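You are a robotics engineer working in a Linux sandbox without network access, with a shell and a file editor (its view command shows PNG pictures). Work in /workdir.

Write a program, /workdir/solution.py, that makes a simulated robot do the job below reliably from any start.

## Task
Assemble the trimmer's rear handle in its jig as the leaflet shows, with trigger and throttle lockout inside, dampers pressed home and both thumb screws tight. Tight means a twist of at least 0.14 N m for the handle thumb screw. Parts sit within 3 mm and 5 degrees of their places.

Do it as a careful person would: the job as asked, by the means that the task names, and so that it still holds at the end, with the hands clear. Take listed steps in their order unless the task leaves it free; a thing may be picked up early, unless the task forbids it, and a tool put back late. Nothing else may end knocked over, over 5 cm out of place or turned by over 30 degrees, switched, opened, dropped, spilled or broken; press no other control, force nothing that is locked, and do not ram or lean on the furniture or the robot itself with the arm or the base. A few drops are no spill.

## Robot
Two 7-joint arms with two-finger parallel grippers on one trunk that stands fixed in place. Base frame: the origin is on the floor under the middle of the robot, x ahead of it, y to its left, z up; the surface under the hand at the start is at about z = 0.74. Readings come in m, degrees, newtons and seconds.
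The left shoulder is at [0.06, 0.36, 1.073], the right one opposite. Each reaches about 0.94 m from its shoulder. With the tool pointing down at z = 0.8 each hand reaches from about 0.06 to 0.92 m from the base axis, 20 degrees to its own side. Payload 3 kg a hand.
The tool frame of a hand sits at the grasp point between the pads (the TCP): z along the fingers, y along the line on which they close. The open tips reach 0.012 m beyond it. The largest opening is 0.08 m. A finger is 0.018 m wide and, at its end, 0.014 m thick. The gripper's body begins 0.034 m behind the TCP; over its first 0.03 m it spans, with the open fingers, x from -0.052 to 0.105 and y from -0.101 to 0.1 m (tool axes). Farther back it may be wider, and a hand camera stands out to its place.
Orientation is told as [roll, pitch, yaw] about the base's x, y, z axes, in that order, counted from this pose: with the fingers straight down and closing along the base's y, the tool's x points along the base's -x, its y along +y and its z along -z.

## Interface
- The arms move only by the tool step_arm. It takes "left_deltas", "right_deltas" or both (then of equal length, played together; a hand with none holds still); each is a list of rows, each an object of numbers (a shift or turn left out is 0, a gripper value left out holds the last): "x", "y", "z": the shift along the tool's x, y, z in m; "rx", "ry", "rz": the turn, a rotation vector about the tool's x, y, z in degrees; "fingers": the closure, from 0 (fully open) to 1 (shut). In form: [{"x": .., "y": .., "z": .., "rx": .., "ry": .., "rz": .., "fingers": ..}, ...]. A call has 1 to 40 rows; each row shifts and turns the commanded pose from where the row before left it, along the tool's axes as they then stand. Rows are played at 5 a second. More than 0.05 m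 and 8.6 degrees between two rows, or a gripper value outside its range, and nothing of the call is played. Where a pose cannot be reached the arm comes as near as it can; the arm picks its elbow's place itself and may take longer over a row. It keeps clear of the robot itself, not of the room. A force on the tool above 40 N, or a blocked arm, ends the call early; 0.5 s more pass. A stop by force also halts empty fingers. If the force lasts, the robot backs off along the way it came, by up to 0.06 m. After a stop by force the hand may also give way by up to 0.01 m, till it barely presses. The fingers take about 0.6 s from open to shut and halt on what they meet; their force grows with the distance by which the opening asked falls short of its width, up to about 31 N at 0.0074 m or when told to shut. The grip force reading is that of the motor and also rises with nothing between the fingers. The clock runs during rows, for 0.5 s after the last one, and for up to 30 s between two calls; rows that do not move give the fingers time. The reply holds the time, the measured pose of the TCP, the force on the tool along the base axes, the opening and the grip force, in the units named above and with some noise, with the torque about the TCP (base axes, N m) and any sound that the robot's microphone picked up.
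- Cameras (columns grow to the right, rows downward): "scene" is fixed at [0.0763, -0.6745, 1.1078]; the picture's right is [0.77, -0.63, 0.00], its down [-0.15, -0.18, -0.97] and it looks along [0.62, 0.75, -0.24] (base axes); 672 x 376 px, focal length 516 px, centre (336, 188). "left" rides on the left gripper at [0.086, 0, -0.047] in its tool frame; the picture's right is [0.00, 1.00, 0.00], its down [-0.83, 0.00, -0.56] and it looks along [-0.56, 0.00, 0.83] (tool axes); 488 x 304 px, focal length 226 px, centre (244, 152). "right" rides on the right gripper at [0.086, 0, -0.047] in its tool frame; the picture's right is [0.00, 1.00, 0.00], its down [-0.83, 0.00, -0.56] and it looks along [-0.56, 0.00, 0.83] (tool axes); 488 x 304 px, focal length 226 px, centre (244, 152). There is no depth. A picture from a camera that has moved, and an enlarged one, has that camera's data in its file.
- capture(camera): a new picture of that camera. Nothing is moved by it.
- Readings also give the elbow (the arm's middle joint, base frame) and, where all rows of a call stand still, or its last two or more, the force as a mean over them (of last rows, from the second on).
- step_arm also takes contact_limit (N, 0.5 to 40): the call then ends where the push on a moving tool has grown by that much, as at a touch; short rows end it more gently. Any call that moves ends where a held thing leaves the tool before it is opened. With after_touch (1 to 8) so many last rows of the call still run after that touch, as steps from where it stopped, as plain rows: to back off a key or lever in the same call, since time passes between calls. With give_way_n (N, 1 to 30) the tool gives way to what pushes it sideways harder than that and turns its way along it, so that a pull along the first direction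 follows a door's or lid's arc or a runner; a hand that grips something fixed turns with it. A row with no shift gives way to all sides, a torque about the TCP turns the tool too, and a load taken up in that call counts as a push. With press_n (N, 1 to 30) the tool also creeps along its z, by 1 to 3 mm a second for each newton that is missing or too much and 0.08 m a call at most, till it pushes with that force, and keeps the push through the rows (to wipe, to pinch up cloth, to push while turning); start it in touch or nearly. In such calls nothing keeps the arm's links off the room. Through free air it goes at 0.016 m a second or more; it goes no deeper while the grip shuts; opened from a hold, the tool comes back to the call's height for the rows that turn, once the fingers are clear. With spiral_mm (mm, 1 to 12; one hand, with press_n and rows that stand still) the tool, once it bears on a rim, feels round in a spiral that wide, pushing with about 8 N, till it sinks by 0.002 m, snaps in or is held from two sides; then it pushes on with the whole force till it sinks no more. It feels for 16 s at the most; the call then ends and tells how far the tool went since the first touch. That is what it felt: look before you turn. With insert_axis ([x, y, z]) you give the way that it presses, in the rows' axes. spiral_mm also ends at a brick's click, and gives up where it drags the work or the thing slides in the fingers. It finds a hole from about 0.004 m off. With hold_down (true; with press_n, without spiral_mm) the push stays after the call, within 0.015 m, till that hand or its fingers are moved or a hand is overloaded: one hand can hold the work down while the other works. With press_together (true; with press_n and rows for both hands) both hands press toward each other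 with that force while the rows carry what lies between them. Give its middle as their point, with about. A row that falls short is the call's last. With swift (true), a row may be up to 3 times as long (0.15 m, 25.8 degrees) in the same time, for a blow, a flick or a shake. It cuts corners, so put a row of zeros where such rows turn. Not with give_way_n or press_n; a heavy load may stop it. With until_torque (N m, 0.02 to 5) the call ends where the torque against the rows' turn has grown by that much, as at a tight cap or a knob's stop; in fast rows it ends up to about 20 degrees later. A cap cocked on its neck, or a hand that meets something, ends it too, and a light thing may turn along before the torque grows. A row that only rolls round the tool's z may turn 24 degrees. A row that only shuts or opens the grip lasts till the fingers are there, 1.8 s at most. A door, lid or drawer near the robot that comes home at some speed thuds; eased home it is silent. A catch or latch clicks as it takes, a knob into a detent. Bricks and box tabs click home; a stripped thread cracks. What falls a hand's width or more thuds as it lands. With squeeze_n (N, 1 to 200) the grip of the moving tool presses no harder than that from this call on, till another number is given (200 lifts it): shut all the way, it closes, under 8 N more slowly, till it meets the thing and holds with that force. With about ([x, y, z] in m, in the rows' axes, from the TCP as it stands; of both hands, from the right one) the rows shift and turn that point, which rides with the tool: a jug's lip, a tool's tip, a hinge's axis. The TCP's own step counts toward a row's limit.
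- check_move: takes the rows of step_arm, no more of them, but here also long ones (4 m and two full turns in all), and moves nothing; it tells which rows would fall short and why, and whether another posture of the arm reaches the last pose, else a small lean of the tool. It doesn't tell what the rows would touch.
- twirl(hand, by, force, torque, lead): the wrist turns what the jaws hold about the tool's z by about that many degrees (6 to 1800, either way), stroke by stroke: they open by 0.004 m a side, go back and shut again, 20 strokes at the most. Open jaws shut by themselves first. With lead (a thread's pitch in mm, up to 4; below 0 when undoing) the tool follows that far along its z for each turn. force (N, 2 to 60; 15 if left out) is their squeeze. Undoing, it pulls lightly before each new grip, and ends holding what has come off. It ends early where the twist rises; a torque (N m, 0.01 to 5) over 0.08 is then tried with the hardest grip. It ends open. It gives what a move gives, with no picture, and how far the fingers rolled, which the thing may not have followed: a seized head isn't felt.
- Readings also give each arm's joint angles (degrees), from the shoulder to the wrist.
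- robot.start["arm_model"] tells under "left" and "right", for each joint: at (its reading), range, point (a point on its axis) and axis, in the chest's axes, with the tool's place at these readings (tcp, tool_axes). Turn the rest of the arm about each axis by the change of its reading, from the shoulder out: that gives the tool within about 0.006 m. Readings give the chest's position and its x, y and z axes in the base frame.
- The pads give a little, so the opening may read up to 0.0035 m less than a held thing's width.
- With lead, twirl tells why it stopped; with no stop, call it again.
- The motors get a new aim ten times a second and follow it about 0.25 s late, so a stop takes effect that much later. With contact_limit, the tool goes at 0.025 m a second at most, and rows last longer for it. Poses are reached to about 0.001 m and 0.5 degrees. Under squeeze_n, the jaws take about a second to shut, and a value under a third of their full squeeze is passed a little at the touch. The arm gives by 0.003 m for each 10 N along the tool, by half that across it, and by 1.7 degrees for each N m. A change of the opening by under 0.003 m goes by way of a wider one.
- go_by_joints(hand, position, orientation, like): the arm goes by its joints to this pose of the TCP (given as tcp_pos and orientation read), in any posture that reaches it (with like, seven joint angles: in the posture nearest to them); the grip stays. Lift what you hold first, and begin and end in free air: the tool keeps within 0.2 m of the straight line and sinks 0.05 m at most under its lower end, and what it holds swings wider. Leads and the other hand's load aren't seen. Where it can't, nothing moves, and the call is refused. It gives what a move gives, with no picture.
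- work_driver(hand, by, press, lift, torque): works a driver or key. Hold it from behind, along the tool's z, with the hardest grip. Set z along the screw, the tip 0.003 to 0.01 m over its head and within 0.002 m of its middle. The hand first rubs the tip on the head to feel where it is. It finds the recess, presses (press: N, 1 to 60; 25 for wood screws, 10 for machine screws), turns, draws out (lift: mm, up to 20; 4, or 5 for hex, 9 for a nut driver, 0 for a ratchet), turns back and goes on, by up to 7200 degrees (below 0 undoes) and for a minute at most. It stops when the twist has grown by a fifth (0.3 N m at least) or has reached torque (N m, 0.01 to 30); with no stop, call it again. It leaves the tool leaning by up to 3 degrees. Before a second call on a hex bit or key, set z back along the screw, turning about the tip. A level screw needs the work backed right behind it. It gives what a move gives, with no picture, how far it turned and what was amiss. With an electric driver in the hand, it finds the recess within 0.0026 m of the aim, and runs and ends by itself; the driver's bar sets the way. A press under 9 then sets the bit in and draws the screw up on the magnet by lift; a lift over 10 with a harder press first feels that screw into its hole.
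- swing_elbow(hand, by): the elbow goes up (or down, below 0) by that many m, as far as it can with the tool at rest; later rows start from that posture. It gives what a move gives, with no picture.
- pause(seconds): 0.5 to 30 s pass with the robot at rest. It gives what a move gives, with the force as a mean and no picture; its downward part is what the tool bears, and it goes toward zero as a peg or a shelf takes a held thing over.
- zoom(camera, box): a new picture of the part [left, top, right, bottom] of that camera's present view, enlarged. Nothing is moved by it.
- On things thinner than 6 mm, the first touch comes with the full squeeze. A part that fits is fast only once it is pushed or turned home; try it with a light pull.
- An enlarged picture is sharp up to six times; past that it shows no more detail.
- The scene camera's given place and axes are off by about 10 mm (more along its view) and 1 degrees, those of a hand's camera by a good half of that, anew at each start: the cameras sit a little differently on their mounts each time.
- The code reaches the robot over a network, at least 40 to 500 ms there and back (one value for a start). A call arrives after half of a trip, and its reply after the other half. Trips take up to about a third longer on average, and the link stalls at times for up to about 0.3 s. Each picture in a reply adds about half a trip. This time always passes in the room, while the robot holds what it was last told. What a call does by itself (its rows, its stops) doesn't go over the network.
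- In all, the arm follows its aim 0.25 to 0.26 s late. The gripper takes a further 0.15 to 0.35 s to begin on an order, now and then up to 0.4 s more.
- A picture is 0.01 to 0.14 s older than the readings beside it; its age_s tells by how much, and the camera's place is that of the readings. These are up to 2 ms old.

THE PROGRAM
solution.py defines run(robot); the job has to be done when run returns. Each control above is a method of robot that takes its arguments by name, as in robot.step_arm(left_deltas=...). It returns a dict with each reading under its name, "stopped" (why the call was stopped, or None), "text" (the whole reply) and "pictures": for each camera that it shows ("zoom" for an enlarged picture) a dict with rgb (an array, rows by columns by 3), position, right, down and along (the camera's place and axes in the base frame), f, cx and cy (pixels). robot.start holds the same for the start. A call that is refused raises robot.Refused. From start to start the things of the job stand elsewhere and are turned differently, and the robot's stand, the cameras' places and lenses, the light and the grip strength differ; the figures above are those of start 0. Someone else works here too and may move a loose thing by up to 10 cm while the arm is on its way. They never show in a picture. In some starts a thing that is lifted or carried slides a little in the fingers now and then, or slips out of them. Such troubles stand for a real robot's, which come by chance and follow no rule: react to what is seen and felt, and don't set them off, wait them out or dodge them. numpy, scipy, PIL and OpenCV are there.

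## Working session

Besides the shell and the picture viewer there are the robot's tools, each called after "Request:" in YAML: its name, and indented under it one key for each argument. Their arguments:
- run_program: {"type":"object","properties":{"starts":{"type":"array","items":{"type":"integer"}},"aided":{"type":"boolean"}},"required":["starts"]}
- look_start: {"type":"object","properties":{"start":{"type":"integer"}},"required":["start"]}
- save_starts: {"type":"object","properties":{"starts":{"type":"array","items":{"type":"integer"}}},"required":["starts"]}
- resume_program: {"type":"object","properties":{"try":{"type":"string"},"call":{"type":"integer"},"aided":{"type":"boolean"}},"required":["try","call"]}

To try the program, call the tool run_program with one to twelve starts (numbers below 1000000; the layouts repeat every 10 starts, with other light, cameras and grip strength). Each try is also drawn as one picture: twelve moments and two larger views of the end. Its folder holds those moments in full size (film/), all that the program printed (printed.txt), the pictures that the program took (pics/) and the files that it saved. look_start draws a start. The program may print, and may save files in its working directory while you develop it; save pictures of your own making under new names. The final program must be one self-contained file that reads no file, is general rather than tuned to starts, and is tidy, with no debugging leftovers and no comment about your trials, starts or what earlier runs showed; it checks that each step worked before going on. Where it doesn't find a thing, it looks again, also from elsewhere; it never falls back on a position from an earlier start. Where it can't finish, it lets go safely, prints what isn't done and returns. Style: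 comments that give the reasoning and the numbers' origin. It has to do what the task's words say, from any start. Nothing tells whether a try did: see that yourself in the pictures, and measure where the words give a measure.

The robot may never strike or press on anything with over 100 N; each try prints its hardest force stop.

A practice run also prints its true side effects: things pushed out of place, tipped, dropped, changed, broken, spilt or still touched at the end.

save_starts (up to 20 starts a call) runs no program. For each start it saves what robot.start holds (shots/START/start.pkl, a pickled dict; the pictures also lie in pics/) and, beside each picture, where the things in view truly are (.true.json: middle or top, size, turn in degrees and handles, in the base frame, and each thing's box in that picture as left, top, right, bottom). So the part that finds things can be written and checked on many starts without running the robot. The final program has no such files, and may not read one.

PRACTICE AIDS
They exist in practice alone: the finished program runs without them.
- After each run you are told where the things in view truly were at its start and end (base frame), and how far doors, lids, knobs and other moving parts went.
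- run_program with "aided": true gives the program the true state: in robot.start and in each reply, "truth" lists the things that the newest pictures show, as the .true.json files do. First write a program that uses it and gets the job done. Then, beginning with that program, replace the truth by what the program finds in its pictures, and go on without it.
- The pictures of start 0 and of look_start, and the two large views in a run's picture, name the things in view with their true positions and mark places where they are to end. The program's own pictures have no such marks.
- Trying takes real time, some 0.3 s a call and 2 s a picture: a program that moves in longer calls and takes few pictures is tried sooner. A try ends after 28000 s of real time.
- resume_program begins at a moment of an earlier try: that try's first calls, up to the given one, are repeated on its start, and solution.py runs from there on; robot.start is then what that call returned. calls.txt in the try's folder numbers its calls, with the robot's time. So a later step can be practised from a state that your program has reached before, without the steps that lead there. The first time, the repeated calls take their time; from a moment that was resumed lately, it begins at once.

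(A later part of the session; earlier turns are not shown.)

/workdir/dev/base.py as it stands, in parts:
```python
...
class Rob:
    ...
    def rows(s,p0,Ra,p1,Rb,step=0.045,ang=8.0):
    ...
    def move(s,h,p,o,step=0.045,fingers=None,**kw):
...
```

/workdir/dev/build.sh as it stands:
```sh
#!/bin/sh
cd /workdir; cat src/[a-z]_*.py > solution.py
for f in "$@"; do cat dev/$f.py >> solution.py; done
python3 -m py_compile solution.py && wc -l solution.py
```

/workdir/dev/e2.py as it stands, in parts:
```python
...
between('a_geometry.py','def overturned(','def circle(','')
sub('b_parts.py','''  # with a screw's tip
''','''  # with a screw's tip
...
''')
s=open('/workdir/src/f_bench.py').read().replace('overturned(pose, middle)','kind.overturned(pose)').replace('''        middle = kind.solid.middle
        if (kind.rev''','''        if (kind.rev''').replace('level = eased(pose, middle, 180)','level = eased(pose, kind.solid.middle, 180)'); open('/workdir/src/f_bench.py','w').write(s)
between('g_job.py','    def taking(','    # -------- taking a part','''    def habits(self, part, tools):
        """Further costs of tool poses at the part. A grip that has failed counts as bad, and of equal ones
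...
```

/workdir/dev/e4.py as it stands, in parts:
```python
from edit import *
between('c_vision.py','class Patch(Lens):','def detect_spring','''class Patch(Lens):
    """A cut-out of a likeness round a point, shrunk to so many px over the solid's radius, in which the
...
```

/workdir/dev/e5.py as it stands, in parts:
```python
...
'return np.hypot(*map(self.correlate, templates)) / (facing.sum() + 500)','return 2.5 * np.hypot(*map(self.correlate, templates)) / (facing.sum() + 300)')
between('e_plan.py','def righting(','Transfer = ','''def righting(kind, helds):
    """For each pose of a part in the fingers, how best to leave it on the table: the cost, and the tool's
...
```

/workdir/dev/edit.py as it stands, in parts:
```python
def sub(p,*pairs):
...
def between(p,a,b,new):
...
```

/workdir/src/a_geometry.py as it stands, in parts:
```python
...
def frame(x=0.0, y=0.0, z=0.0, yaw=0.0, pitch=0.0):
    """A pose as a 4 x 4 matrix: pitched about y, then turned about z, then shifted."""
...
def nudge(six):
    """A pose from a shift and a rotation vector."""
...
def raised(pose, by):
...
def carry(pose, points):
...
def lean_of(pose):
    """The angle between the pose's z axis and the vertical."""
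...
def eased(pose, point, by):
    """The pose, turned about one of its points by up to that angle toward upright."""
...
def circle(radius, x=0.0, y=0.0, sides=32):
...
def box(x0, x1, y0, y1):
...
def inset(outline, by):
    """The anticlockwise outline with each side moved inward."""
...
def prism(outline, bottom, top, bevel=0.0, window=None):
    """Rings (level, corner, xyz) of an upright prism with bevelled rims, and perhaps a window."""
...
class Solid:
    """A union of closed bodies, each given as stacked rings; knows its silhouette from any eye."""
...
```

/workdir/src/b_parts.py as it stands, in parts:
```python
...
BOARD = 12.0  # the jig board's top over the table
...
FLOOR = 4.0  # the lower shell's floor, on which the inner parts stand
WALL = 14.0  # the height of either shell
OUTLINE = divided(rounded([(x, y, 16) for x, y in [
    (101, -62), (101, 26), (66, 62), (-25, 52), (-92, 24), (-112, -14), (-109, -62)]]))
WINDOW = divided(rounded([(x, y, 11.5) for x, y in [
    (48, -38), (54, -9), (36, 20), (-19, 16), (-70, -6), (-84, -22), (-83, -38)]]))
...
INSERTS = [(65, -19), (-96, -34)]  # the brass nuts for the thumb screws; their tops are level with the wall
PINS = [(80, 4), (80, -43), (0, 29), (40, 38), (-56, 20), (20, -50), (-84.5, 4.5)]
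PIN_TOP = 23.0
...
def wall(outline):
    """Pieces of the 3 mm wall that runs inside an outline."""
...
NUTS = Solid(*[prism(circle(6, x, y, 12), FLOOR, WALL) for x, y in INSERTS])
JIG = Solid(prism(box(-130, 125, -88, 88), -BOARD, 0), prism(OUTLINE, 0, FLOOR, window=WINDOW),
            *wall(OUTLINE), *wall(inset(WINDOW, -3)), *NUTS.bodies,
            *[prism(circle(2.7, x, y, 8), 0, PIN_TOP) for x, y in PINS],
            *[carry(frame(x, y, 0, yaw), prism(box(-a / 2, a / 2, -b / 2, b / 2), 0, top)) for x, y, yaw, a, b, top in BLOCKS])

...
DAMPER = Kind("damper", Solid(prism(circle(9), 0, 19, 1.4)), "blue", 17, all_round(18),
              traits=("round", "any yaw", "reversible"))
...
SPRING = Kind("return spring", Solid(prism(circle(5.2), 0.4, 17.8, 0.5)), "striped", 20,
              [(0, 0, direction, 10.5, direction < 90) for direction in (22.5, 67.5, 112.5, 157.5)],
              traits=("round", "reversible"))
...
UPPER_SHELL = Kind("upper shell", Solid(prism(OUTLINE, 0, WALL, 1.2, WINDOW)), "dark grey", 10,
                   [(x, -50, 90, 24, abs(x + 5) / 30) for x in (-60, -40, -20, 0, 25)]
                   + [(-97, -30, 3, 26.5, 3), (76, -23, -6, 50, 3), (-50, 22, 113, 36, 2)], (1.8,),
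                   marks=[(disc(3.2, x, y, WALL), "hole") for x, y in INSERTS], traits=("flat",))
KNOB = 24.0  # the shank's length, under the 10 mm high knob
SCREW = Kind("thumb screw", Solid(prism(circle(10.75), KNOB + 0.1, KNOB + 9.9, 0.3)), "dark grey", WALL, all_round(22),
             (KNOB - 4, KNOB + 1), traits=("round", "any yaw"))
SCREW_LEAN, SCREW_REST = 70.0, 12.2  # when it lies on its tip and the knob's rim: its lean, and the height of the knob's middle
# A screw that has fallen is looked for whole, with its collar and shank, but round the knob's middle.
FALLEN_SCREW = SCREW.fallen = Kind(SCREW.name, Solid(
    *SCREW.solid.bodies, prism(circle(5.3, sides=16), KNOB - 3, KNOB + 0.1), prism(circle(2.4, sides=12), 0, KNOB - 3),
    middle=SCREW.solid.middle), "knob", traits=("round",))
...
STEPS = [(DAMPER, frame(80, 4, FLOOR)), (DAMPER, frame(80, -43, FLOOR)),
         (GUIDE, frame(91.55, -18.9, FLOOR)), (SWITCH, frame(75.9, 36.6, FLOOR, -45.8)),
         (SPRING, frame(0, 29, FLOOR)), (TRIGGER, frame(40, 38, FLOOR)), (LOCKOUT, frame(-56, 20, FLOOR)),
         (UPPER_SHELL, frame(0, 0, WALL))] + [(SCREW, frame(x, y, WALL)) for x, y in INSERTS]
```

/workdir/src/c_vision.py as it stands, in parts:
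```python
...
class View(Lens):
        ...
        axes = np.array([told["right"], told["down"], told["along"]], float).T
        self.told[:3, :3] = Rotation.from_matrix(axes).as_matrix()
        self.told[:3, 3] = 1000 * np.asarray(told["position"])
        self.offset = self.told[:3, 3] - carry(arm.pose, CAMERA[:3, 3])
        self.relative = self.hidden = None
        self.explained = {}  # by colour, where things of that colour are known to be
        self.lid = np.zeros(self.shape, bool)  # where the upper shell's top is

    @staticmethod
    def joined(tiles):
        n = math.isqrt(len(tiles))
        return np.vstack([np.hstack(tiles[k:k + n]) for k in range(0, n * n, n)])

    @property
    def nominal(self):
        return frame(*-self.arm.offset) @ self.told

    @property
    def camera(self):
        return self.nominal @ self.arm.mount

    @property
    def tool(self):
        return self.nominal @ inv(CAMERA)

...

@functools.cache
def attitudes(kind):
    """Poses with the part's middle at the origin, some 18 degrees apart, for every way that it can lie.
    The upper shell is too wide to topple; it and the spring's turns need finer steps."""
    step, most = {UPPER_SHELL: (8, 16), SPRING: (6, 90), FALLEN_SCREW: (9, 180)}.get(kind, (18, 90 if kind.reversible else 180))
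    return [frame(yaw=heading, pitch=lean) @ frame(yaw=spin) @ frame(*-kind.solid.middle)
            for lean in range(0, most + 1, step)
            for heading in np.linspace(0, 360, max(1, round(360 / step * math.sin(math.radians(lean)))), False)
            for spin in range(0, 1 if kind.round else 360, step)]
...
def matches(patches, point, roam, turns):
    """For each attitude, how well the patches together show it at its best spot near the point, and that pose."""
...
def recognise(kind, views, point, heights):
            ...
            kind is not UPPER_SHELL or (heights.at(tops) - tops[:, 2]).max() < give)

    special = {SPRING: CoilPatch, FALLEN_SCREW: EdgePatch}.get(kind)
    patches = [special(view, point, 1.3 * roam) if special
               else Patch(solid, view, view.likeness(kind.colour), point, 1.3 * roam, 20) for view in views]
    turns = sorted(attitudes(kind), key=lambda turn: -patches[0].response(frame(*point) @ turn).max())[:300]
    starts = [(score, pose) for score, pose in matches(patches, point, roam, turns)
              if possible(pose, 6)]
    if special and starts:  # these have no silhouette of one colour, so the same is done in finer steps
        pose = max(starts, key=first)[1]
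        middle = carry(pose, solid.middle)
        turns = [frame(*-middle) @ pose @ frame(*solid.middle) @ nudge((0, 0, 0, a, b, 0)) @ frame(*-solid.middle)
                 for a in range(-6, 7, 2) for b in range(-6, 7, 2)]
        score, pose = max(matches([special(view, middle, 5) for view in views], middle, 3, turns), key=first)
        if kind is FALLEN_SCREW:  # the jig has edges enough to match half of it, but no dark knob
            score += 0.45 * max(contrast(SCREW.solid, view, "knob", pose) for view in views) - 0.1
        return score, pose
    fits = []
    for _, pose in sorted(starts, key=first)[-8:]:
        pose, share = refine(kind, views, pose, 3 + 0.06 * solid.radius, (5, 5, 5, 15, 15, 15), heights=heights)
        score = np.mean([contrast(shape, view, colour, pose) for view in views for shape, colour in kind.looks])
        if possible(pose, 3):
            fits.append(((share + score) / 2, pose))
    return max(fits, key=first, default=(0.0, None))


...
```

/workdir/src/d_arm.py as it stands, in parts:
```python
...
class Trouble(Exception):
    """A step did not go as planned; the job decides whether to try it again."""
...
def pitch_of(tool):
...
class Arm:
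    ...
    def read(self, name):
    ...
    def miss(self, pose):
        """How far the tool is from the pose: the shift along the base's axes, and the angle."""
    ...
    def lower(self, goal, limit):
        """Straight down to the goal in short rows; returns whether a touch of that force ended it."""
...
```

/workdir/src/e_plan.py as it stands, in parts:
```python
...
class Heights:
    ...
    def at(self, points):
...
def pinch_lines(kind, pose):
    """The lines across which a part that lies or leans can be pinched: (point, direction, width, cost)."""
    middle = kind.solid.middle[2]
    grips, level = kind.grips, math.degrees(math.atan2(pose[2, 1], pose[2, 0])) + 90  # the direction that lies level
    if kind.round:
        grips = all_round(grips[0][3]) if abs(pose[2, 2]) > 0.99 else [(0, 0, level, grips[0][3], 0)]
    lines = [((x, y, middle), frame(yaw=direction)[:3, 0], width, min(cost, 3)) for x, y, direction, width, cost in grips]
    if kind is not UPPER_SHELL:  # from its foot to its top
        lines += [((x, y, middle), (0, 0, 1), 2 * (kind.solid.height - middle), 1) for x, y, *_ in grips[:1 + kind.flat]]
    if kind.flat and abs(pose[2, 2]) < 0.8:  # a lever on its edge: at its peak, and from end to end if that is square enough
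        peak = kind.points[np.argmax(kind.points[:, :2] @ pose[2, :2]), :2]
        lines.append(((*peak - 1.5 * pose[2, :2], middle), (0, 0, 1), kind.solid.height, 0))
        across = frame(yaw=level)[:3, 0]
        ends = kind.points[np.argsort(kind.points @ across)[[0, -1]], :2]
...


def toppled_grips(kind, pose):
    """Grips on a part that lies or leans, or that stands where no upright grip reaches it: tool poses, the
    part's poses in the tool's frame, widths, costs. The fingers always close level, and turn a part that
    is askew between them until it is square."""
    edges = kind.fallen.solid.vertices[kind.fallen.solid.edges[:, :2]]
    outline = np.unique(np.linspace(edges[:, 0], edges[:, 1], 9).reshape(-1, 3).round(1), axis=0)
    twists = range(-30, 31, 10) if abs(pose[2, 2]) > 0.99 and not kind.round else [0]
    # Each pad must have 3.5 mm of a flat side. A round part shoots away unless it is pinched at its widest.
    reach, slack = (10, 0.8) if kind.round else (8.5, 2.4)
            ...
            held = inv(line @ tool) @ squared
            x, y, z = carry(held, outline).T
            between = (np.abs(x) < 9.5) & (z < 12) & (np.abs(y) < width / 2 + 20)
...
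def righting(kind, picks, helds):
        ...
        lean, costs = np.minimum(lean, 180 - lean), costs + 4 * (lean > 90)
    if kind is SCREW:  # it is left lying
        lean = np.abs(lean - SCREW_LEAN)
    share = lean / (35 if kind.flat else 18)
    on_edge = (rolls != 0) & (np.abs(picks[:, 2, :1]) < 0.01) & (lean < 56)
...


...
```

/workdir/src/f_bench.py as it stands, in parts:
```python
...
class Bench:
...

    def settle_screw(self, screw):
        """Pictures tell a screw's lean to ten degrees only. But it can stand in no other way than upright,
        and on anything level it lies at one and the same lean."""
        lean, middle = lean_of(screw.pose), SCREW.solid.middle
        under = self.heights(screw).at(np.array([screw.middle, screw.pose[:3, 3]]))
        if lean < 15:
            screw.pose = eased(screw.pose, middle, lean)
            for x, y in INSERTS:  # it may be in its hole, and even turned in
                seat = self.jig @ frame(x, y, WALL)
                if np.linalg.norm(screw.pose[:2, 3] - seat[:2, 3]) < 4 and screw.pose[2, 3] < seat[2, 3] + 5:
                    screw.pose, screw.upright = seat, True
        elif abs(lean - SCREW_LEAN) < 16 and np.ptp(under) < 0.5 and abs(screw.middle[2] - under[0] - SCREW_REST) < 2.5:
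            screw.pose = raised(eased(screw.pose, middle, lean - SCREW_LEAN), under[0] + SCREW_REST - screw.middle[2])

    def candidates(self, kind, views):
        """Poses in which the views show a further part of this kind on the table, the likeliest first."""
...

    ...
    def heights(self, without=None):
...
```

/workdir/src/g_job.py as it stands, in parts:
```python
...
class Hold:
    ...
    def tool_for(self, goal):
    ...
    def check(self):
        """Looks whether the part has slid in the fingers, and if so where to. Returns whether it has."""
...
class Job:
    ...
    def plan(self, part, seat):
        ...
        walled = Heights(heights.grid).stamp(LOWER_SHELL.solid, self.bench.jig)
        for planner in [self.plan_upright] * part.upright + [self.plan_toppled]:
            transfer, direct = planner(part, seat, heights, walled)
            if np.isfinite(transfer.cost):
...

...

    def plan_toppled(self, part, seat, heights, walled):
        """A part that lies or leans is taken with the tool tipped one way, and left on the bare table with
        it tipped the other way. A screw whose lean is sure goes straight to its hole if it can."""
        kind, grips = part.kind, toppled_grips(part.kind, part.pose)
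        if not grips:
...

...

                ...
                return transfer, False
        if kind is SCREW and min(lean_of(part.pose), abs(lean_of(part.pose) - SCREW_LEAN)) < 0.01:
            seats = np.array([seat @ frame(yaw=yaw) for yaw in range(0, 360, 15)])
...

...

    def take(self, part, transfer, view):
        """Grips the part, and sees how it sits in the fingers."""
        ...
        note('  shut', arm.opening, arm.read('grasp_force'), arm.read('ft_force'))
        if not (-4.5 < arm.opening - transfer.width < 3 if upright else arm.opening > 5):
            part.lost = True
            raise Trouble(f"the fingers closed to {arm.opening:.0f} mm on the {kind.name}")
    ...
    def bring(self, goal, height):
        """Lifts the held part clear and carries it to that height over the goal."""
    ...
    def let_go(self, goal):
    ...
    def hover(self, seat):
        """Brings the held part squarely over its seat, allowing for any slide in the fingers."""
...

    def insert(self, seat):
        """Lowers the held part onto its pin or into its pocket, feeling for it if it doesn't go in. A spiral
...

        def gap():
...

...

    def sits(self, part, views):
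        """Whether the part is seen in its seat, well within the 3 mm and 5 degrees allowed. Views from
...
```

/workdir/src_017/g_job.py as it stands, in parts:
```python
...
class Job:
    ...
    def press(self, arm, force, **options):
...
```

Request:
run_program:
  starts: [42,31,34,30]
  aided: true

```text
start 42: the program ran to its end; ended at 375 s after 231 calls; force stops 0; side effects: rh lower was pushed out of place; picture: runs/032_start42/film.png
truly, at the start (base frame, m): upper handle shell middle [0.886, 0.07, 0.747], turned -78.0 degrees; throttle trigger middle [0.727, 0.025, 0.749], turned 168.0 degrees; throttle lockout lever middle [0.681, 0.173, 0.749], turned 131.0 degrees; return spring middle [0.621, -0.096, 0.749], turned 80.0 degrees; stop switch middle [0.716, -0.394, 0.749], turned -2.0 degrees; throttle cable guide middle [0.643, -0.286, 0.749], turned -61.0 degrees; vibration damper middle [0.614, -0.239, 0.749], turned 57.0 degrees; vibration damper middle [0.763, -0.367, 0.749], turned -168.0 degrees; handle thumb screw middle [0.695, -0.138, 0.757], turned 35.0 degrees; handle thumb screw middle [0.939, -0.282, 0.757], turned 42.0 degrees; line eyelet middle [0.715, -0.61, 0.75], turned -90.0 degrees; lower handle shell middle [0.819, -0.199, 0.763], turned -90.0 degrees; screw block middle [0.9, -0.45, 0.753], turned -90.0 degrees; line eyelet middle [0.715, -0.685, 0.75], turned -84.0 degrees
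truly, at the end (base frame, m): upper handle shell middle [0.864, -0.264, 0.782], turned -3.0 degrees; throttle trigger middle [0.727, 0.025, 0.749], turned 168.0 degrees; throttle lockout lever middle [0.681, 0.173, 0.749], turned 131.0 degrees; return spring middle [0.87, -0.234, 0.776], turned -11.0 degrees; stop switch middle [0.716, -0.394, 0.749], turned -2.0 degrees; throttle cable guide middle [0.643, -0.286, 0.749], turned -61.0 degrees; vibration damper middle [0.614, -0.239, 0.749], turned 57.0 degrees; vibration damper middle [0.763, -0.367, 0.749], turned -168.0 degrees; handle thumb screw middle [0.695, -0.138, 0.757], turned 35.0 degrees; handle thumb screw middle [0.934, -0.286, 0.782], turned 33.0 degrees; line eyelet middle [0.715, -0.61, 0.75], turned -90.0 degrees; line eyelet middle [0.715, -0.685, 0.75], turned -84.0 degrees; feed spring middle [0.72, -0.79, 0.747], turned -90.0 degrees; line head housing middle [0.845, -0.68, 0.761], turned -80.0 degrees; scrap tray middle [0.86, 0.66, 0.754], turned -90.0 degrees; cracked pulley middle [0.845, 0.495, 0.756], turned -90.0 degrees
[ 800.6 -258.9  818.8  110.8 -109.9   29.5] 30.000151150484182 [(848, -203, 765, -91.0, 0), (801, -269, 799, -47.0, 0)]
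3 3 0 0 touch [ -0.2   0.4 -13. ] end [ -0.2   0.4 -13. ] [0.0, -0.7, 0.2] 2.4 [(848, -203, 765, -91.0, 0), (800, -268, 786, -47.0, 0)]
3 3 2 0 touch [ 2.2  0.4 -2.4] end [ -0.4   0.6 -17.8] [-0.2, -0.5, 0.9] 8.6 [(848, -203, 765, -97.0, 0), (800, -269, 782, -48.0, 0)]
     d): it sank and bears again, or is held from two sides; the co
3 3 -2 0 touch [ -1.6   0.3 -10.9] end [ -1.1   0.3 -17.5] [1.0, -0.6, 0.7] 6.6 [(848, -204, 765, -98.0, 0), (799, -269, 782, -50.0, 0)]
     d): it sank and bears again, or is held from two sides; the co
3 4 0 2 touch [ -0.4   1.  -13.3] end [ -0.4   1.  -13.3] [-0.2, -0.9, -0.2] 2.2 [(849, -203, 768, -98.0, 1), (800, -268, 786, -52.0, 1)]
3 4 2 2 touch [ 1.8  2.7 -7.7] end [  1.4   0.3 -13.9] [-0.2, -0.6, 0.1] 9.2 [(850, -202, 771, -96.0, 3), (803, -269, 786, -53.0, 3)]
     d): it sank and bears again, or is held from two sides; the co
3 4 -2 -2 touch [-2.6 -2.1 -8.2] end [ -0.3   1.  -13.5] [-1.2, -0.6, 0.9] 9.8 [(849, -203, 768, -98.0, 1), (801, -268, 786, -54.0, 1)]
     d): it sank and bears again, or is held from two sides; the co
3 5 3.5 0 touch [ 4.2  0.2 -7.3] end [ -0.8  -0.7 -17.5] [-0.4, -0.5, 1.2] 17.2 [(848, -204, 765, -98.0, 0), (800, -269, 782, -56.0, 0)]
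     d): it sank and bears again, or is held from two sides; the co
Stopped: test. Not done: thumb screw, thumb screw.

start 31: the program ran to its end; ended at 370 s after 213 calls; force stops 0; side effects: rh lower was pushed out of place; picture: runs/032_start31/film.png
truly, at the start (base frame, m): upper handle shell middle [0.943, 0.315, 0.747], turned -163.0 degrees; throttle trigger middle [0.684, 0.379, 0.749], turned 6.0 degrees; throttle lockout lever middle [0.657, 0.228, 0.749], turned 73.0 degrees; return spring middle [0.641, -0.15, 0.749], turned 121.0 degrees; stop switch middle [0.738, -0.27, 0.749], turned 87.0 degrees; throttle cable guide middle [0.884, -0.131, 0.749], turned -173.0 degrees; vibration damper middle [0.662, 0.107, 0.749], turned -43.0 degrees; vibration damper middle [0.587, -0.138, 0.749], turned -5.0 degrees; handle thumb screw middle [0.805, -0.152, 0.757], turned 81.0 degrees; handle thumb screw middle [0.786, -0.357, 0.757], turned -124.0 degrees; lower handle shell middle [0.769, 0.001, 0.763], turned -90.0 degrees
truly, at the end (base frame, m): upper handle shell middle [0.799, -0.076, 0.781], turned -72.0 degrees; throttle trigger middle [0.684, 0.379, 0.749], turned 6.0 degrees; throttle lockout lever middle [0.657, 0.228, 0.749], turned 73.0 degrees; stop switch middle [0.738, -0.27, 0.749], turned 87.0 degrees; throttle cable guide middle [0.885, -0.131, 0.749], turned -173.0 degrees; vibration damper middle [0.662, 0.107, 0.749], turned -43.0 degrees; vibration damper middle [0.587, -0.138, 0.749], turned -5.0 degrees; handle thumb screw middle [0.804, -0.148, 0.79], turned 78.0 degrees; handle thumb screw middle [0.786, -0.357, 0.757], turned -124.0 degrees; feed spring middle [0.67, -0.59, 0.747],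 turned -90.0 degrees; line eyelet middle [0.665, -0.485, 0.75], turned -84.0 degrees; line eyelet middle [0.665, -0.41, 0.75], turned -90.0 degrees; cracked pulley middle [0.795, 0.695, 0.756], turned -90.0 degrees; line head housing middle [0.795, -0.48, 0.761], turned -80.0 degrees; scrap tray middle [0.81, 0.86, 0.754], turned -90.0 degrees; friction plate middle [0.905, 0.695, 0.747], turned -90.0 degrees
[ 751.5  -69.7  816.3 -179.4   -1.6   -8.5] 5.400073585301809 [(798, -4, 765, -89.0, 0), (753, -70, 801, 82.0, 0)]
3 3 0 0 touch [ 0.   0.5 -4.5] end [ -1.4   0.3 -19. ] [0.1, -0.7, 0.6] 6.0 [(798, -4, 765, -89.0, 0), (750, -70, 782, 82.0, 0)]
     d): it sank and bears again, or is held from two sides; the co
3 3 2 0 touch [  1.6  -0.1 -12.3] end [  3.   -1.3 -16.1] [-0.2, 1.4, -0.3] 10.9 [(801, -3, 772, -86.0, 4), (755, -71, 785, 81.0, 4)]
     d): it sank and bears again, or is held from two sides; the co
3 3 -2 0 touch [ -1.7  -0.5 -13.3] end [  0.1   2.  -16.6] [-0.3, 0.8, 1.6] 9.6 [(796, 0, 769, -87.0, 3), (751, -67, 784, 81.0, 3)]
     d): it sank and bears again, or is held from two sides; the co
3 4 0 2 touch [  1.1   1.4 -12.1] end [  2.5  -2.1 -15.8] [-0.1, 2.2, -1.5] 11.9 [(800, -3, 773, -87.0, 4), (755, -71, 785, 80.0, 4)]
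     d): it sank and bears again, or is held from two sides; the co
3 4 2 2 touch [  2.6   1.8 -12.2] end [ -1.    0.2 -17.4] [0.1, -0.4, 2.0] 19.7 [(794, 0, 770, -86.0, 3), (750, -69, 784, 77.0, 3)]
     
3 4 -2 -2 touch [ -2.4  -2.6 -11. ] end [ -1.3   4.5 -14.2] [-0.2, 0.4, 0.2] 19.3 [(772, 12, 769, -70.0, 4), (749, -65, 787, 81.0, 4)]
     
3 5 3.5 0 touch [  2.8  -0.2 -13.7] end [  2.8  -0.2 -13.7] [-0.3, -1.3, -0.3] 2.4 [(777, 7, 769, -71.0, 3), (754, -70, 787, 80.0, 3)]
Stopped: test. Not done: thumb screw, thumb screw.
While clearing away: the thumb screw isn't seen as it was in the fingers.
While clearing away: the right arm fell 3 mm and 1 degrees short.

start 34: the program ran to its end; ended at 429 s after 268 calls; force stops 0; side effects: rh lower was pushed out of place; picture: runs/032_start34/film.png
truly, at the start (base frame, m): upper handle shell middle [0.839, 0.283, 0.747], turned -169.0 degrees; throttle trigger middle [0.653, 0.173, 0.749], turned -119.0 degrees; throttle lockout lever middle [0.796, 0.14, 0.749], turned -27.0 degrees; return spring middle [0.723, 0.144, 0.749], turned -117.0 degrees; stop switch middle [0.698, -0.256, 0.749], turned 88.0 degrees; throttle cable guide middle [0.654, -0.165, 0.749], turned 50.0 degrees; vibration damper middle [0.659, -0.385, 0.749], turned -53.0 degrees; vibration damper middle [0.619, -0.381, 0.749], turned -60.0 degrees; handle thumb screw middle [0.788, -0.251, 0.757], turned 168.0 degrees; handle thumb screw middle [0.798, -0.435, 0.757], turned -45.0 degrees; line eyelet middle [0.665, -0.46, 0.75], turned -90.0 degrees
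truly, at the end (base frame, m): upper handle shell middle [0.805, -0.178, 0.783], turned -87.0 degrees; throttle trigger middle [0.653, 0.173, 0.749], turned -119.0 degrees; throttle lockout lever middle [0.796, 0.14, 0.749], turned -27.0 degrees; return spring middle [0.835, -0.182, 0.777], turned -87.0 degrees; stop switch middle [0.698, -0.256, 0.749], turned 88.0 degrees; throttle cable guide middle [0.654, -0.165, 0.749], turned 50.0 degrees; vibration damper middle [0.659, -0.385, 0.749], turned -53.0 degrees; vibration damper middle [0.619, -0.381, 0.749], turned -60.0 degrees; handle thumb screw middle [0.79, -0.249, 0.795], turned 174.0 degrees; handle thumb screw middle [0.798, -0.435, 0.757], turned -45.0 degrees; line eyelet middle [0.665, -0.535, 0.75], turned -84.0 degrees; line eyelet middle [0.665, -0.46, 0.75], turned -90.0 degrees; cracked pulley middle [0.795, 0.645, 0.756], turned -90.0 degrees; line head housing middle [0.795, -0.53, 0.761], turned -80.0 degrees; scrap tray middle [0.81, 0.81, 0.754], turned -90.0 degrees; friction plate middle [0.905, 0.645, 0.747], turned -90.0 degrees
[ 7.504e+02 -1.197e+02  8.147e+02  1.793e+02 -6.000e-01 -1.300e+00] -0.8000597009668058 [(797, -54, 765, -91.0, 0), (751, -120, 800, -177.0, 1)]
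3 3 0 0 touch [ 0.   0.2 -3.5] end [ -1.   -0.3 -18.2] [0.1, -0.2, -0.3] 6.5 [(798, -55, 765, -90.0, 0), (750, -120, 782, -177.0, 0)]
     d): it sank and bears again, or is held from two sides; the co
3 3 2 0 touch [  1.3  -0.9 -10. ] end [ -0.7   0.6 -18. ] [0.5, -0.8, -1.4] 7.3 [(798, -53, 765, -90.0, 0), (750, -119, 782, -176.0, 0)]
     d): it sank and bears again, or is held from two sides; the co
3 3 -2 0 touch [ -2.3   1.5 -10.9] end [  0.9   1.8 -15.7] [-0.6, 0.0, 1.6] 18.2 [(795, -49, 768, -87.0, 3), (751, -117, 784, -175.0, 3)]
     d): it sank and bears again, or is held from two sides; the co
3 4 0 2 touch [  0.    3.3 -10.2] end [  1.3   1.9 -14.5] [0.4, -0.1, -1.7] 7.3 [(795, -49, 768, -87.0, 3), (752, -117, 786, -175.0, 3)]
     d): it sank and bears again, or is held from two sides; the co
3 4 2 2 touch [ 1.7  3.3 -8.7] end [ -0.3   1.5 -16.2] [0.2, -1.2, -0.5] 11.4 [(795, -49, 770, -88.0, 3), (750, -117, 784, -174.0, 3)]
     d): it sank and bears again, or is held from two sides; the co
3 4 -2 -2 touch [-2.2 -1.8 -9.7] end [  1.6  -2.3 -13.4] [0.7, 1.4, 2.2] 19.3 [(775, -44, 768, -72.0, 4), (752, -122, 787, -173.0, 4)]
     
3 5 3.5 0 touch [  3.2  -0.8 -13. ] end [  3.2  -0.8 -13. ] [0.7, -1.1, 0.4] 2.2 [(777, -44, 769, -72.0, 4), (753, -121, 787, -172.0, 4)]
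Stopped: test. Not done: thumb screw, thumb screw.
While clearing away: the right arm fell 3 mm and 0 degrees short.
While clearing away: the right arm fell 3 mm and 1 degrees short.

start 30: the program ran to its end; ended at 379 s after 223 calls; force stops 1, the hardest at 40 N; side effects: rh lower was pushed out of place; picture: runs/032_start30/film.png
truly, at the start (base frame, m): upper handle shell middle [0.823, 0.277, 0.747], turned 61.0 degrees; throttle trigger middle [0.604, 0.191, 0.749], turned 40.0 degrees; throttle lockout lever middle [0.582, 0.339, 0.749], turned 49.0 degrees; return spring middle [0.758, -0.198, 0.749], turned 31.0 degrees; stop switch middle [0.83, -0.155, 0.749], turned -46.0 degrees; throttle cable guide middle [0.629, -0.225, 0.749], turned -140.0 degrees; vibration damper middle [0.671, -0.248, 0.749], turned 23.0 degrees; vibration damper middle [0.722, -0.23, 0.749], turned 90.0 degrees; handle thumb screw middle [0.899, -0.304, 0.757], turned -135.0 degrees; handle thumb screw middle [0.893, -0.139, 0.757], turned 56.0 degrees; line eyelet middle [0.665, -0.41, 0.75], turned -90.0 degrees; line eyelet middle [0.665, -0.485, 0.75], turned -84.0 degrees; lower handle shell middle [0.769, 0.001, 0.763], turned -90.0 degrees; screw block middle [0.85, -0.25, 0.753], turned -90.0 degrees; line head housing middle [0.795, -0.48, 0.761], turned -80.0 degrees; feed spring middle [0.67, -0.59, 0.747], turned -90.0 degrees
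truly, at the end (base frame, m): upper handle shell middle [0.909, -0.067, 0.768], turned -89.0 degrees; throttle trigger middle [0.604, 0.191, 0.749], turned 40.0 degrees; throttle lockout lever middle [0.582, 0.339, 0.749], turned 49.0 degrees; return spring middle [0.939, -0.072, 0.756], turned -92.0 degrees; stop switch middle [0.83, -0.155, 0.749], turned -46.0 degrees; throttle cable guide middle [0.629, -0.225, 0.749], turned -140.0 degrees; vibration damper middle [0.671, -0.248, 0.749], turned 23.0 degrees; vibration damper middle [0.722, -0.23, 0.749], turned 90.0 degrees; handle thumb screw middle [0.899, -0.304, 0.757], turned -135.0 degrees; handle thumb screw middle [0.982, -0.129, 0.782], turned 136.0 degrees; feed spring middle [0.67, -0.59, 0.747], turned -90.0 degrees; line eyelet middle [0.665, -0.485, 0.75], turned -84.0 degrees; line eyelet middle [0.665, -0.41, 0.75], turned -90.0 degrees; cracked pulley middle [0.795, 0.695, 0.756], turned -90.0 degrees; line head housing middle [0.795, -0.48, 0.761], turned -80.0 degrees; scrap tray middle [0.81, 0.86, 0.754], turned -90.0 degrees
[ 7.461e+02 -7.160e+01  8.163e+02  1.740e+02 -2.000e-01  4.610e+01] 29.699999999999996 [(800, -5, 765, -92.0, 0), (750, -72, 800, 56.0, 0)]
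3 3 0 0 touch [ -0.1   0.7 -13.7] end [ -0.1   0.7 -13.7] [-0.2, 0.6, 0.4] 2.4 [(799, -5, 765, -92.0, 0), (750, -71, 786, 56.0, 0)]
3 3 2 0 touch [ 1.9  0.5 -2.7] end [ -0.4   1.7 -17.9] [0.6, -0.7, 2.3] 21.2 [(798, -5, 765, -94.0, 0), (750, -70, 782, 55.0, 0)]
     
3 3 -2 0 touch [-1.4  0.  -9.7] end [  0.7   1.9 -17.9] [-1.3, 0.1, -0.7] 8.8 [(798, -4, 765, -93.0, 0), (751, -70, 782, 54.0, 0)]
     d): it sank and bears again, or is held from two sides; the co
3 4 0 2 touch [  0.8   1.8 -11. ] end [  0.9   1.2 -18. ] [0.6, 1.3, 0.5] 10.1 [(799, -5, 765, -93.0, 0), (751, -70, 782, 55.0, 0)]
     d): it sank and bears again, or is held from two sides; the co
3 4 2 2 touch [ 2.1  1.7 -9.1] end [  1.2   2.9 -15.4] [0.6, -0.9, -0.9] 9.4 [(799, -3, 771, -92.0, 4), (752, -69, 785, 55.0, 4)]
     d): it sank and bears again, or is held from two sides; the co
3 4 -2 -2 touch [-1.3 -2.7 -7.8] end [ -3.2   2.8 -14.9] [0.8, -0.9, -0.1] 15.4 [(797, -4, 772, -94.0, 4), (747, -69, 785, 55.0, 4)]
     d): it sank and bears again, or is held from two sides; the co
3 5 3.5 0 touch [  4.5  -0.1 -10.8] end [  3.4   2.  -15.2] [-0.4, -0.4, 0.4] 10.0 [(800, -3, 771, -91.0, 4), (754, -70, 785, 55.0, 4)]
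     d): it sank and bears again, or is held from two sides; the co
Stopped: test. Not done: thumb screw, thumb screw.
While clearing away: the right arm stopped in row 2 (right hand): the force on the tool passed its limit at 40 N (the readings are from after the stop); the commanded pose is now the measured one.
While clearing away: the right arm fell 3 mm and 0 degrees short.
```

```bash
cd /workdir/dev; cat edit.py; cat > e1.py <<'EOF'
from edit import *
sub('b_parts.py','''JIG = Solid(prism(box(-130, 125, -88, 88), -BOARD, 0), prism(OUTLINE, 0, FLOOR, window=WINDOW),
            *wall(OUTLINE), *wall(inset(WINDOW, -3)), *NUTS.bodies,
            *[prism(circle(2.7, x, y, 8), 0, PIN_TOP) for x, y in PINS],
''','''JIG = Solid(prism(box(-139.5, 130.5, -89, 89), -BOARD, 0), prism(OUTLINE, 0, FLOOR, window=WINDOW),
            *wall(OUTLINE), *wall(inset(WINDOW, -3)), *NUTS.bodies,
            *[prism(circle(2.7, x, y, 8), 0, PIN_TOP) for x, y in PINS],
            *[prism(circle(5, x, y, 8), 0, WALL) for x, y in PINS[-2:]],  # the upper shell's pins stand on posts
''',
'''KNOB = 24.0  # the shank's length, under the 10 mm high knob''','''KNOB, SHANK = 24.0, 4.8  # the shank's length under the 10 mm high knob, and its thickness''',
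'''SCREW_LEAN, SCREW_REST = 70.0, 12.2  # when it lies on its tip and the knob's rim: its lean, and the height of the knob's middle
''','''# The leans at which it can lie (on its tip and the knob's edge, or on the knob's side), each with the
# height of the knob's middle.
SCREW_RESTS = {70: 12.2, 90: 10.8}
''','prism(circle(2.4, sides=12)','prism(circle(SHANK / 2, sides=12)')
between('c_vision.py','''    if special and starts:''','''        if kind is FALLEN_SCREW:  # the jig''','''    if special and starts:  # these have no silhouette of one colour, so the same is done in finer steps
        score, pose = 0, max(starts, key=first)[1]
        for _ in range(4):
            middle, before = carry(pose, solid.middle), score
            turns = [frame(*-middle) @ pose @ frame(*solid.middle) @ nudge((0, 0, 0, a, b, 0)) @ frame(*-solid.middle)
                     for a in range(-6, 7, 2) for b in range(-6, 7, 2)]
            score, pose = max(matches([special(view, middle, 5) for view in views], middle, 3, turns), key=first)
            if score < before + 0.01:
                break
''')
between('f_bench.py','''    def settle_screw''','''    def candidates''','''    def settle_screw(self, screw):
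        """Pictures tell a screw's lean to a few degrees only, but on anything level it has just a few ways to rest."""
        lean, middle = lean_of(screw.pose), SCREW.solid.middle
        for seat in (self.jig @ frame(x, y, WALL) for x, y in INSERTS):  # it may be in its hole, and even turned in
            shift = screw.middle - carry(seat, middle)
            if lean < 45 and np.linalg.norm(shift[:2]) < 4 and -8 < shift[2] < 5:
                screw.pose, screw.upright = seat, True
                return
        under = self.heights(screw).at(np.array([screw.middle, screw.pose[:3, 3]]))
        for rest, height in {0: middle[2], **SCREW_RESTS}.items():
            drop = screw.middle[2] - under[0] - height
            if abs(lean - rest) < 8 and np.ptp(under) < 0.5 and abs(drop) < 2.5:
                screw.pose = raised(eased(screw.pose, middle, lean - rest), -drop)

''')
sub('e_plan.py','''    if kind is not UPPER_SHELL:  # from its foot''','''    if kind is SCREW:
        lines += [((0, 0, 7), direction, SHANK, 3) for _, direction, _, _ in lines]
    elif kind is not UPPER_SHELL:  # from its foot''',
'''def toppled_grips(kind, pose):''','''@functools.cache
def outline(kind):
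    """Points along all of a part's edges."""
    edges = kind.fallen.solid.vertices[kind.fallen.solid.edges[:, :2]]
    return np.unique(np.linspace(edges[:, 0], edges[:, 1], 9).reshape(-1, 3).round(1), axis=0)


def toppled_grips(kind, pose, twisted):''',
'''    is askew between them until it is square."""
    edges = kind.fallen.solid.vertices[kind.fallen.solid.edges[:, :2]]
    outline = np.unique(np.linspace(edges[:, 0], edges[:, 1], 9).reshape(-1, 3).round(1), axis=0)
    twists = range(-30, 31, 10) if abs(pose[2, 2]) > 0.99 and not kind.round else [0]
''','''    is askew between them until it is square. If twisted, they may also turn one that lies about the vertical."""
    twists = range(-30, 31, 10) if (not kind.round if abs(pose[2, 2]) > 0.99 else twisted) else [0]
''','carry(held, outline).T','carry(held, outline(kind)).T',
'''        lean = np.abs(lean - SCREW_LEAN)''','''        lean = np.abs(lean - lean.clip(*SCREW_RESTS))''')
sub('g_job.py','''        for planner in [self.plan_upright] * part.upright + [self.plan_toppled]:
''','''        planners = [self.plan_upright] * part.upright + [self.plan_toppled, functools.partial(self.plan_toppled, twisted=True)]
        for planner in planners:
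''','def plan_toppled(self, part, seat, heights, walled):','def plan_toppled(self, part, seat, heights, walled, twisted=False):',
'toppled_grips(part.kind, part.pose)','toppled_grips(part.kind, part.pose, twisted)',
'''        if kind is SCREW and min(lean_of(part.pose), abs(lean_of(part.pose) - SCREW_LEAN)) < 0.01:''',
'''        if kind is SCREW and not twisted and round(lean_of(part.pose), 4) in (0, *SCREW_RESTS):''',
'''        if not (-4.5 < arm.opening - transfer.width < 3 if upright else arm.opening > 5):
''','''        if not self.holds(kind, transfer):
''','''    def take(self, part, transfer, view):''','''    @staticmethod
    def holds(kind, transfer):
        """Whether the fingers have halted at the part's width. One that had toppled may have turned between them."""
        if transfer.held is None:
            return -4.5 < transfer.arm.opening - transfer.width < 3
        x, y, z = carry(transfer.held, outline(kind)).T
        return transfer.arm.opening > min(np.ptp(y[(np.abs(x) < 9.5) & (z < 12)]) / 2, 10)

    def take(self, part, transfer, view):''')
between('g_job.py','''    def insert(self, seat):''','''    def sits(''','''    def gap(self, seat):
        """How far the held part is over its seat."""
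        return -self.hold.arm.miss(self.hold.tool_for(seat))[0][2]

    def press_in(self, seat):
        """Lowers the held part onto its pin or into its pocket, feeling for it if it doesn't go in."""
        hold, arm, kind = self.hold, self.hold.arm, self.hold.part.kind
        for spiral in (3, 4, 6):
            self.hover(seat)
            arm.lower(raised(hold.tool_for(seat), -2), 5)
            if kind is DAMPER and 1.5 < self.gap(seat) < kind.entry - 4:  # on its pin, and not yet over the catch
                arm.press(12)
            if self.gap(seat) > 2:
                arm.press(12, spiral_mm=spiral)
            note('  gap', self.gap(seat), arm.miss(hold.tool_for(seat))[0])
            if self.gap(seat) < 3 or "snap" in self.link.heard:
                return True
            arm.move(raised(arm.pose, kind.entry + 3 - self.gap(seat)), step=6)
        return False

    def slip_in(self, seat):
        """Lowers a screw into its hole, to 3 mm over its nut. The thread catches at the first touch, and if the
        screw is still held then, that jerks the handle and turns the spring. So the hole is felt for in single
        steps of 1 mm along a spiral of 1.1 mm pitch; the robot's own spiral would push on to the nut."""
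        arm = self.hold.arm
        self.hover(seat)
        goal = self.hold.tool_for(seat)
        arm.lower(raised(goal, 3), 3)
        for radius in 0.6 * np.sqrt(np.arange(60)):
            note('  gap', self.gap(seat), radius, arm.miss(goal)[0])
            if 4 < self.gap(seat) < WALL - 3.5:
                arm.lower(raised(arm.pose, 3 - self.gap(seat)), 3)
            if self.gap(seat) < 8:
                return True
            aside = radius * frame(yaw=360 * radius / 1.1)[:2, 0]
            arm.press(3, arm.rows([frame(*aside, self.gap(seat)) @ goal]))
        return False

    def insert(self, seat):
        kind = self.hold.part.kind
        self.bring(seat, kind.entry + 3)
        self.hold.check()
        self.link.heard = ""
        if not (self.slip_in if kind is SCREW else self.press_in)(seat):
            raise Trouble(f"the {kind.name} doesn't go in")
        self.let_go(seat)

''')
EOF
./py e1.py; grep -n "SCREW_LEAN\|SCREW_REST\b" ../src/*.py
cat > x_spiral.py <<'EOF'


_N=[]
def note(*a):
    if a[0]=='  gap': _N.append(a[1:])
_open=Job.open_steps
Job.open_steps=lambda self:[k for k in _open(self) if STEPS[k][0] in (SPRING,UPPER_SHELL,SCREW)]
_insert=Job.insert
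def insert(self,seat):
    hold=self.hold; arm=hold.arm; link=self.link
    if hold.part.kind is not SCREW: return _insert(self,seat)
    self.bring(seat,17)
    def truth():
        T=link.reply.get('truth',[]); T=T if isinstance(T,list) else T.get('things',T)
        return [(*[round(1000*v) for v in t['centre']],t.get('yaw'),t.get('tilt')) for t in T if ('thumb' in t['name'] and t['centre'][2]>0.779) or 'return' in t['name']]
    print('pitch',round(pitch_of(arm.pose)),truth())
    for k,(dx,dy) in enumerate([(1.5,0),(0,-1.5),(-2,2),(0,0)]):
        del _N[:]
        ok=self.slip_in(frame(dx,dy)@seat)
        print(dx,dy,ok,len(_N),'gaps',[round(float(n[0]),1) for n in _N[:2]+_N[2:][-3:]],'end',(-arm.miss(hold.tool_for(seat))[0]).round(1),arm.read('ft_force'),truth())
        if k==3 or self.gap(seat)<2: break
        arm.move(raised(arm.pose,17-self.gap(seat)),step=6)
    self.let_go(seat)
Job.insert=insert
EOF
cd ..; dev/build.sh x_spiral
```

```text
def sub(p,*pairs):
    p='/workdir/src/'+p if '/' not in p else p
    s=open(p).read()
    for a,b in zip(pairs[::2],pairs[1::2]):
        assert s.count(a)==1,(p,a,s.count(a))
        s=s.replace(a,b)
    open(p,'w').write(s)
def between(p,a,b,new):
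    p='/workdir/src/'+p
    s=open(p).read(); assert s.count(a)==1,(a,s.count(a)); i=s.index(a); j=s.index(b,i) if b else len(s)
    open(p,'w').write(s[:i]+new+s[j:])
2147 solution.py
```

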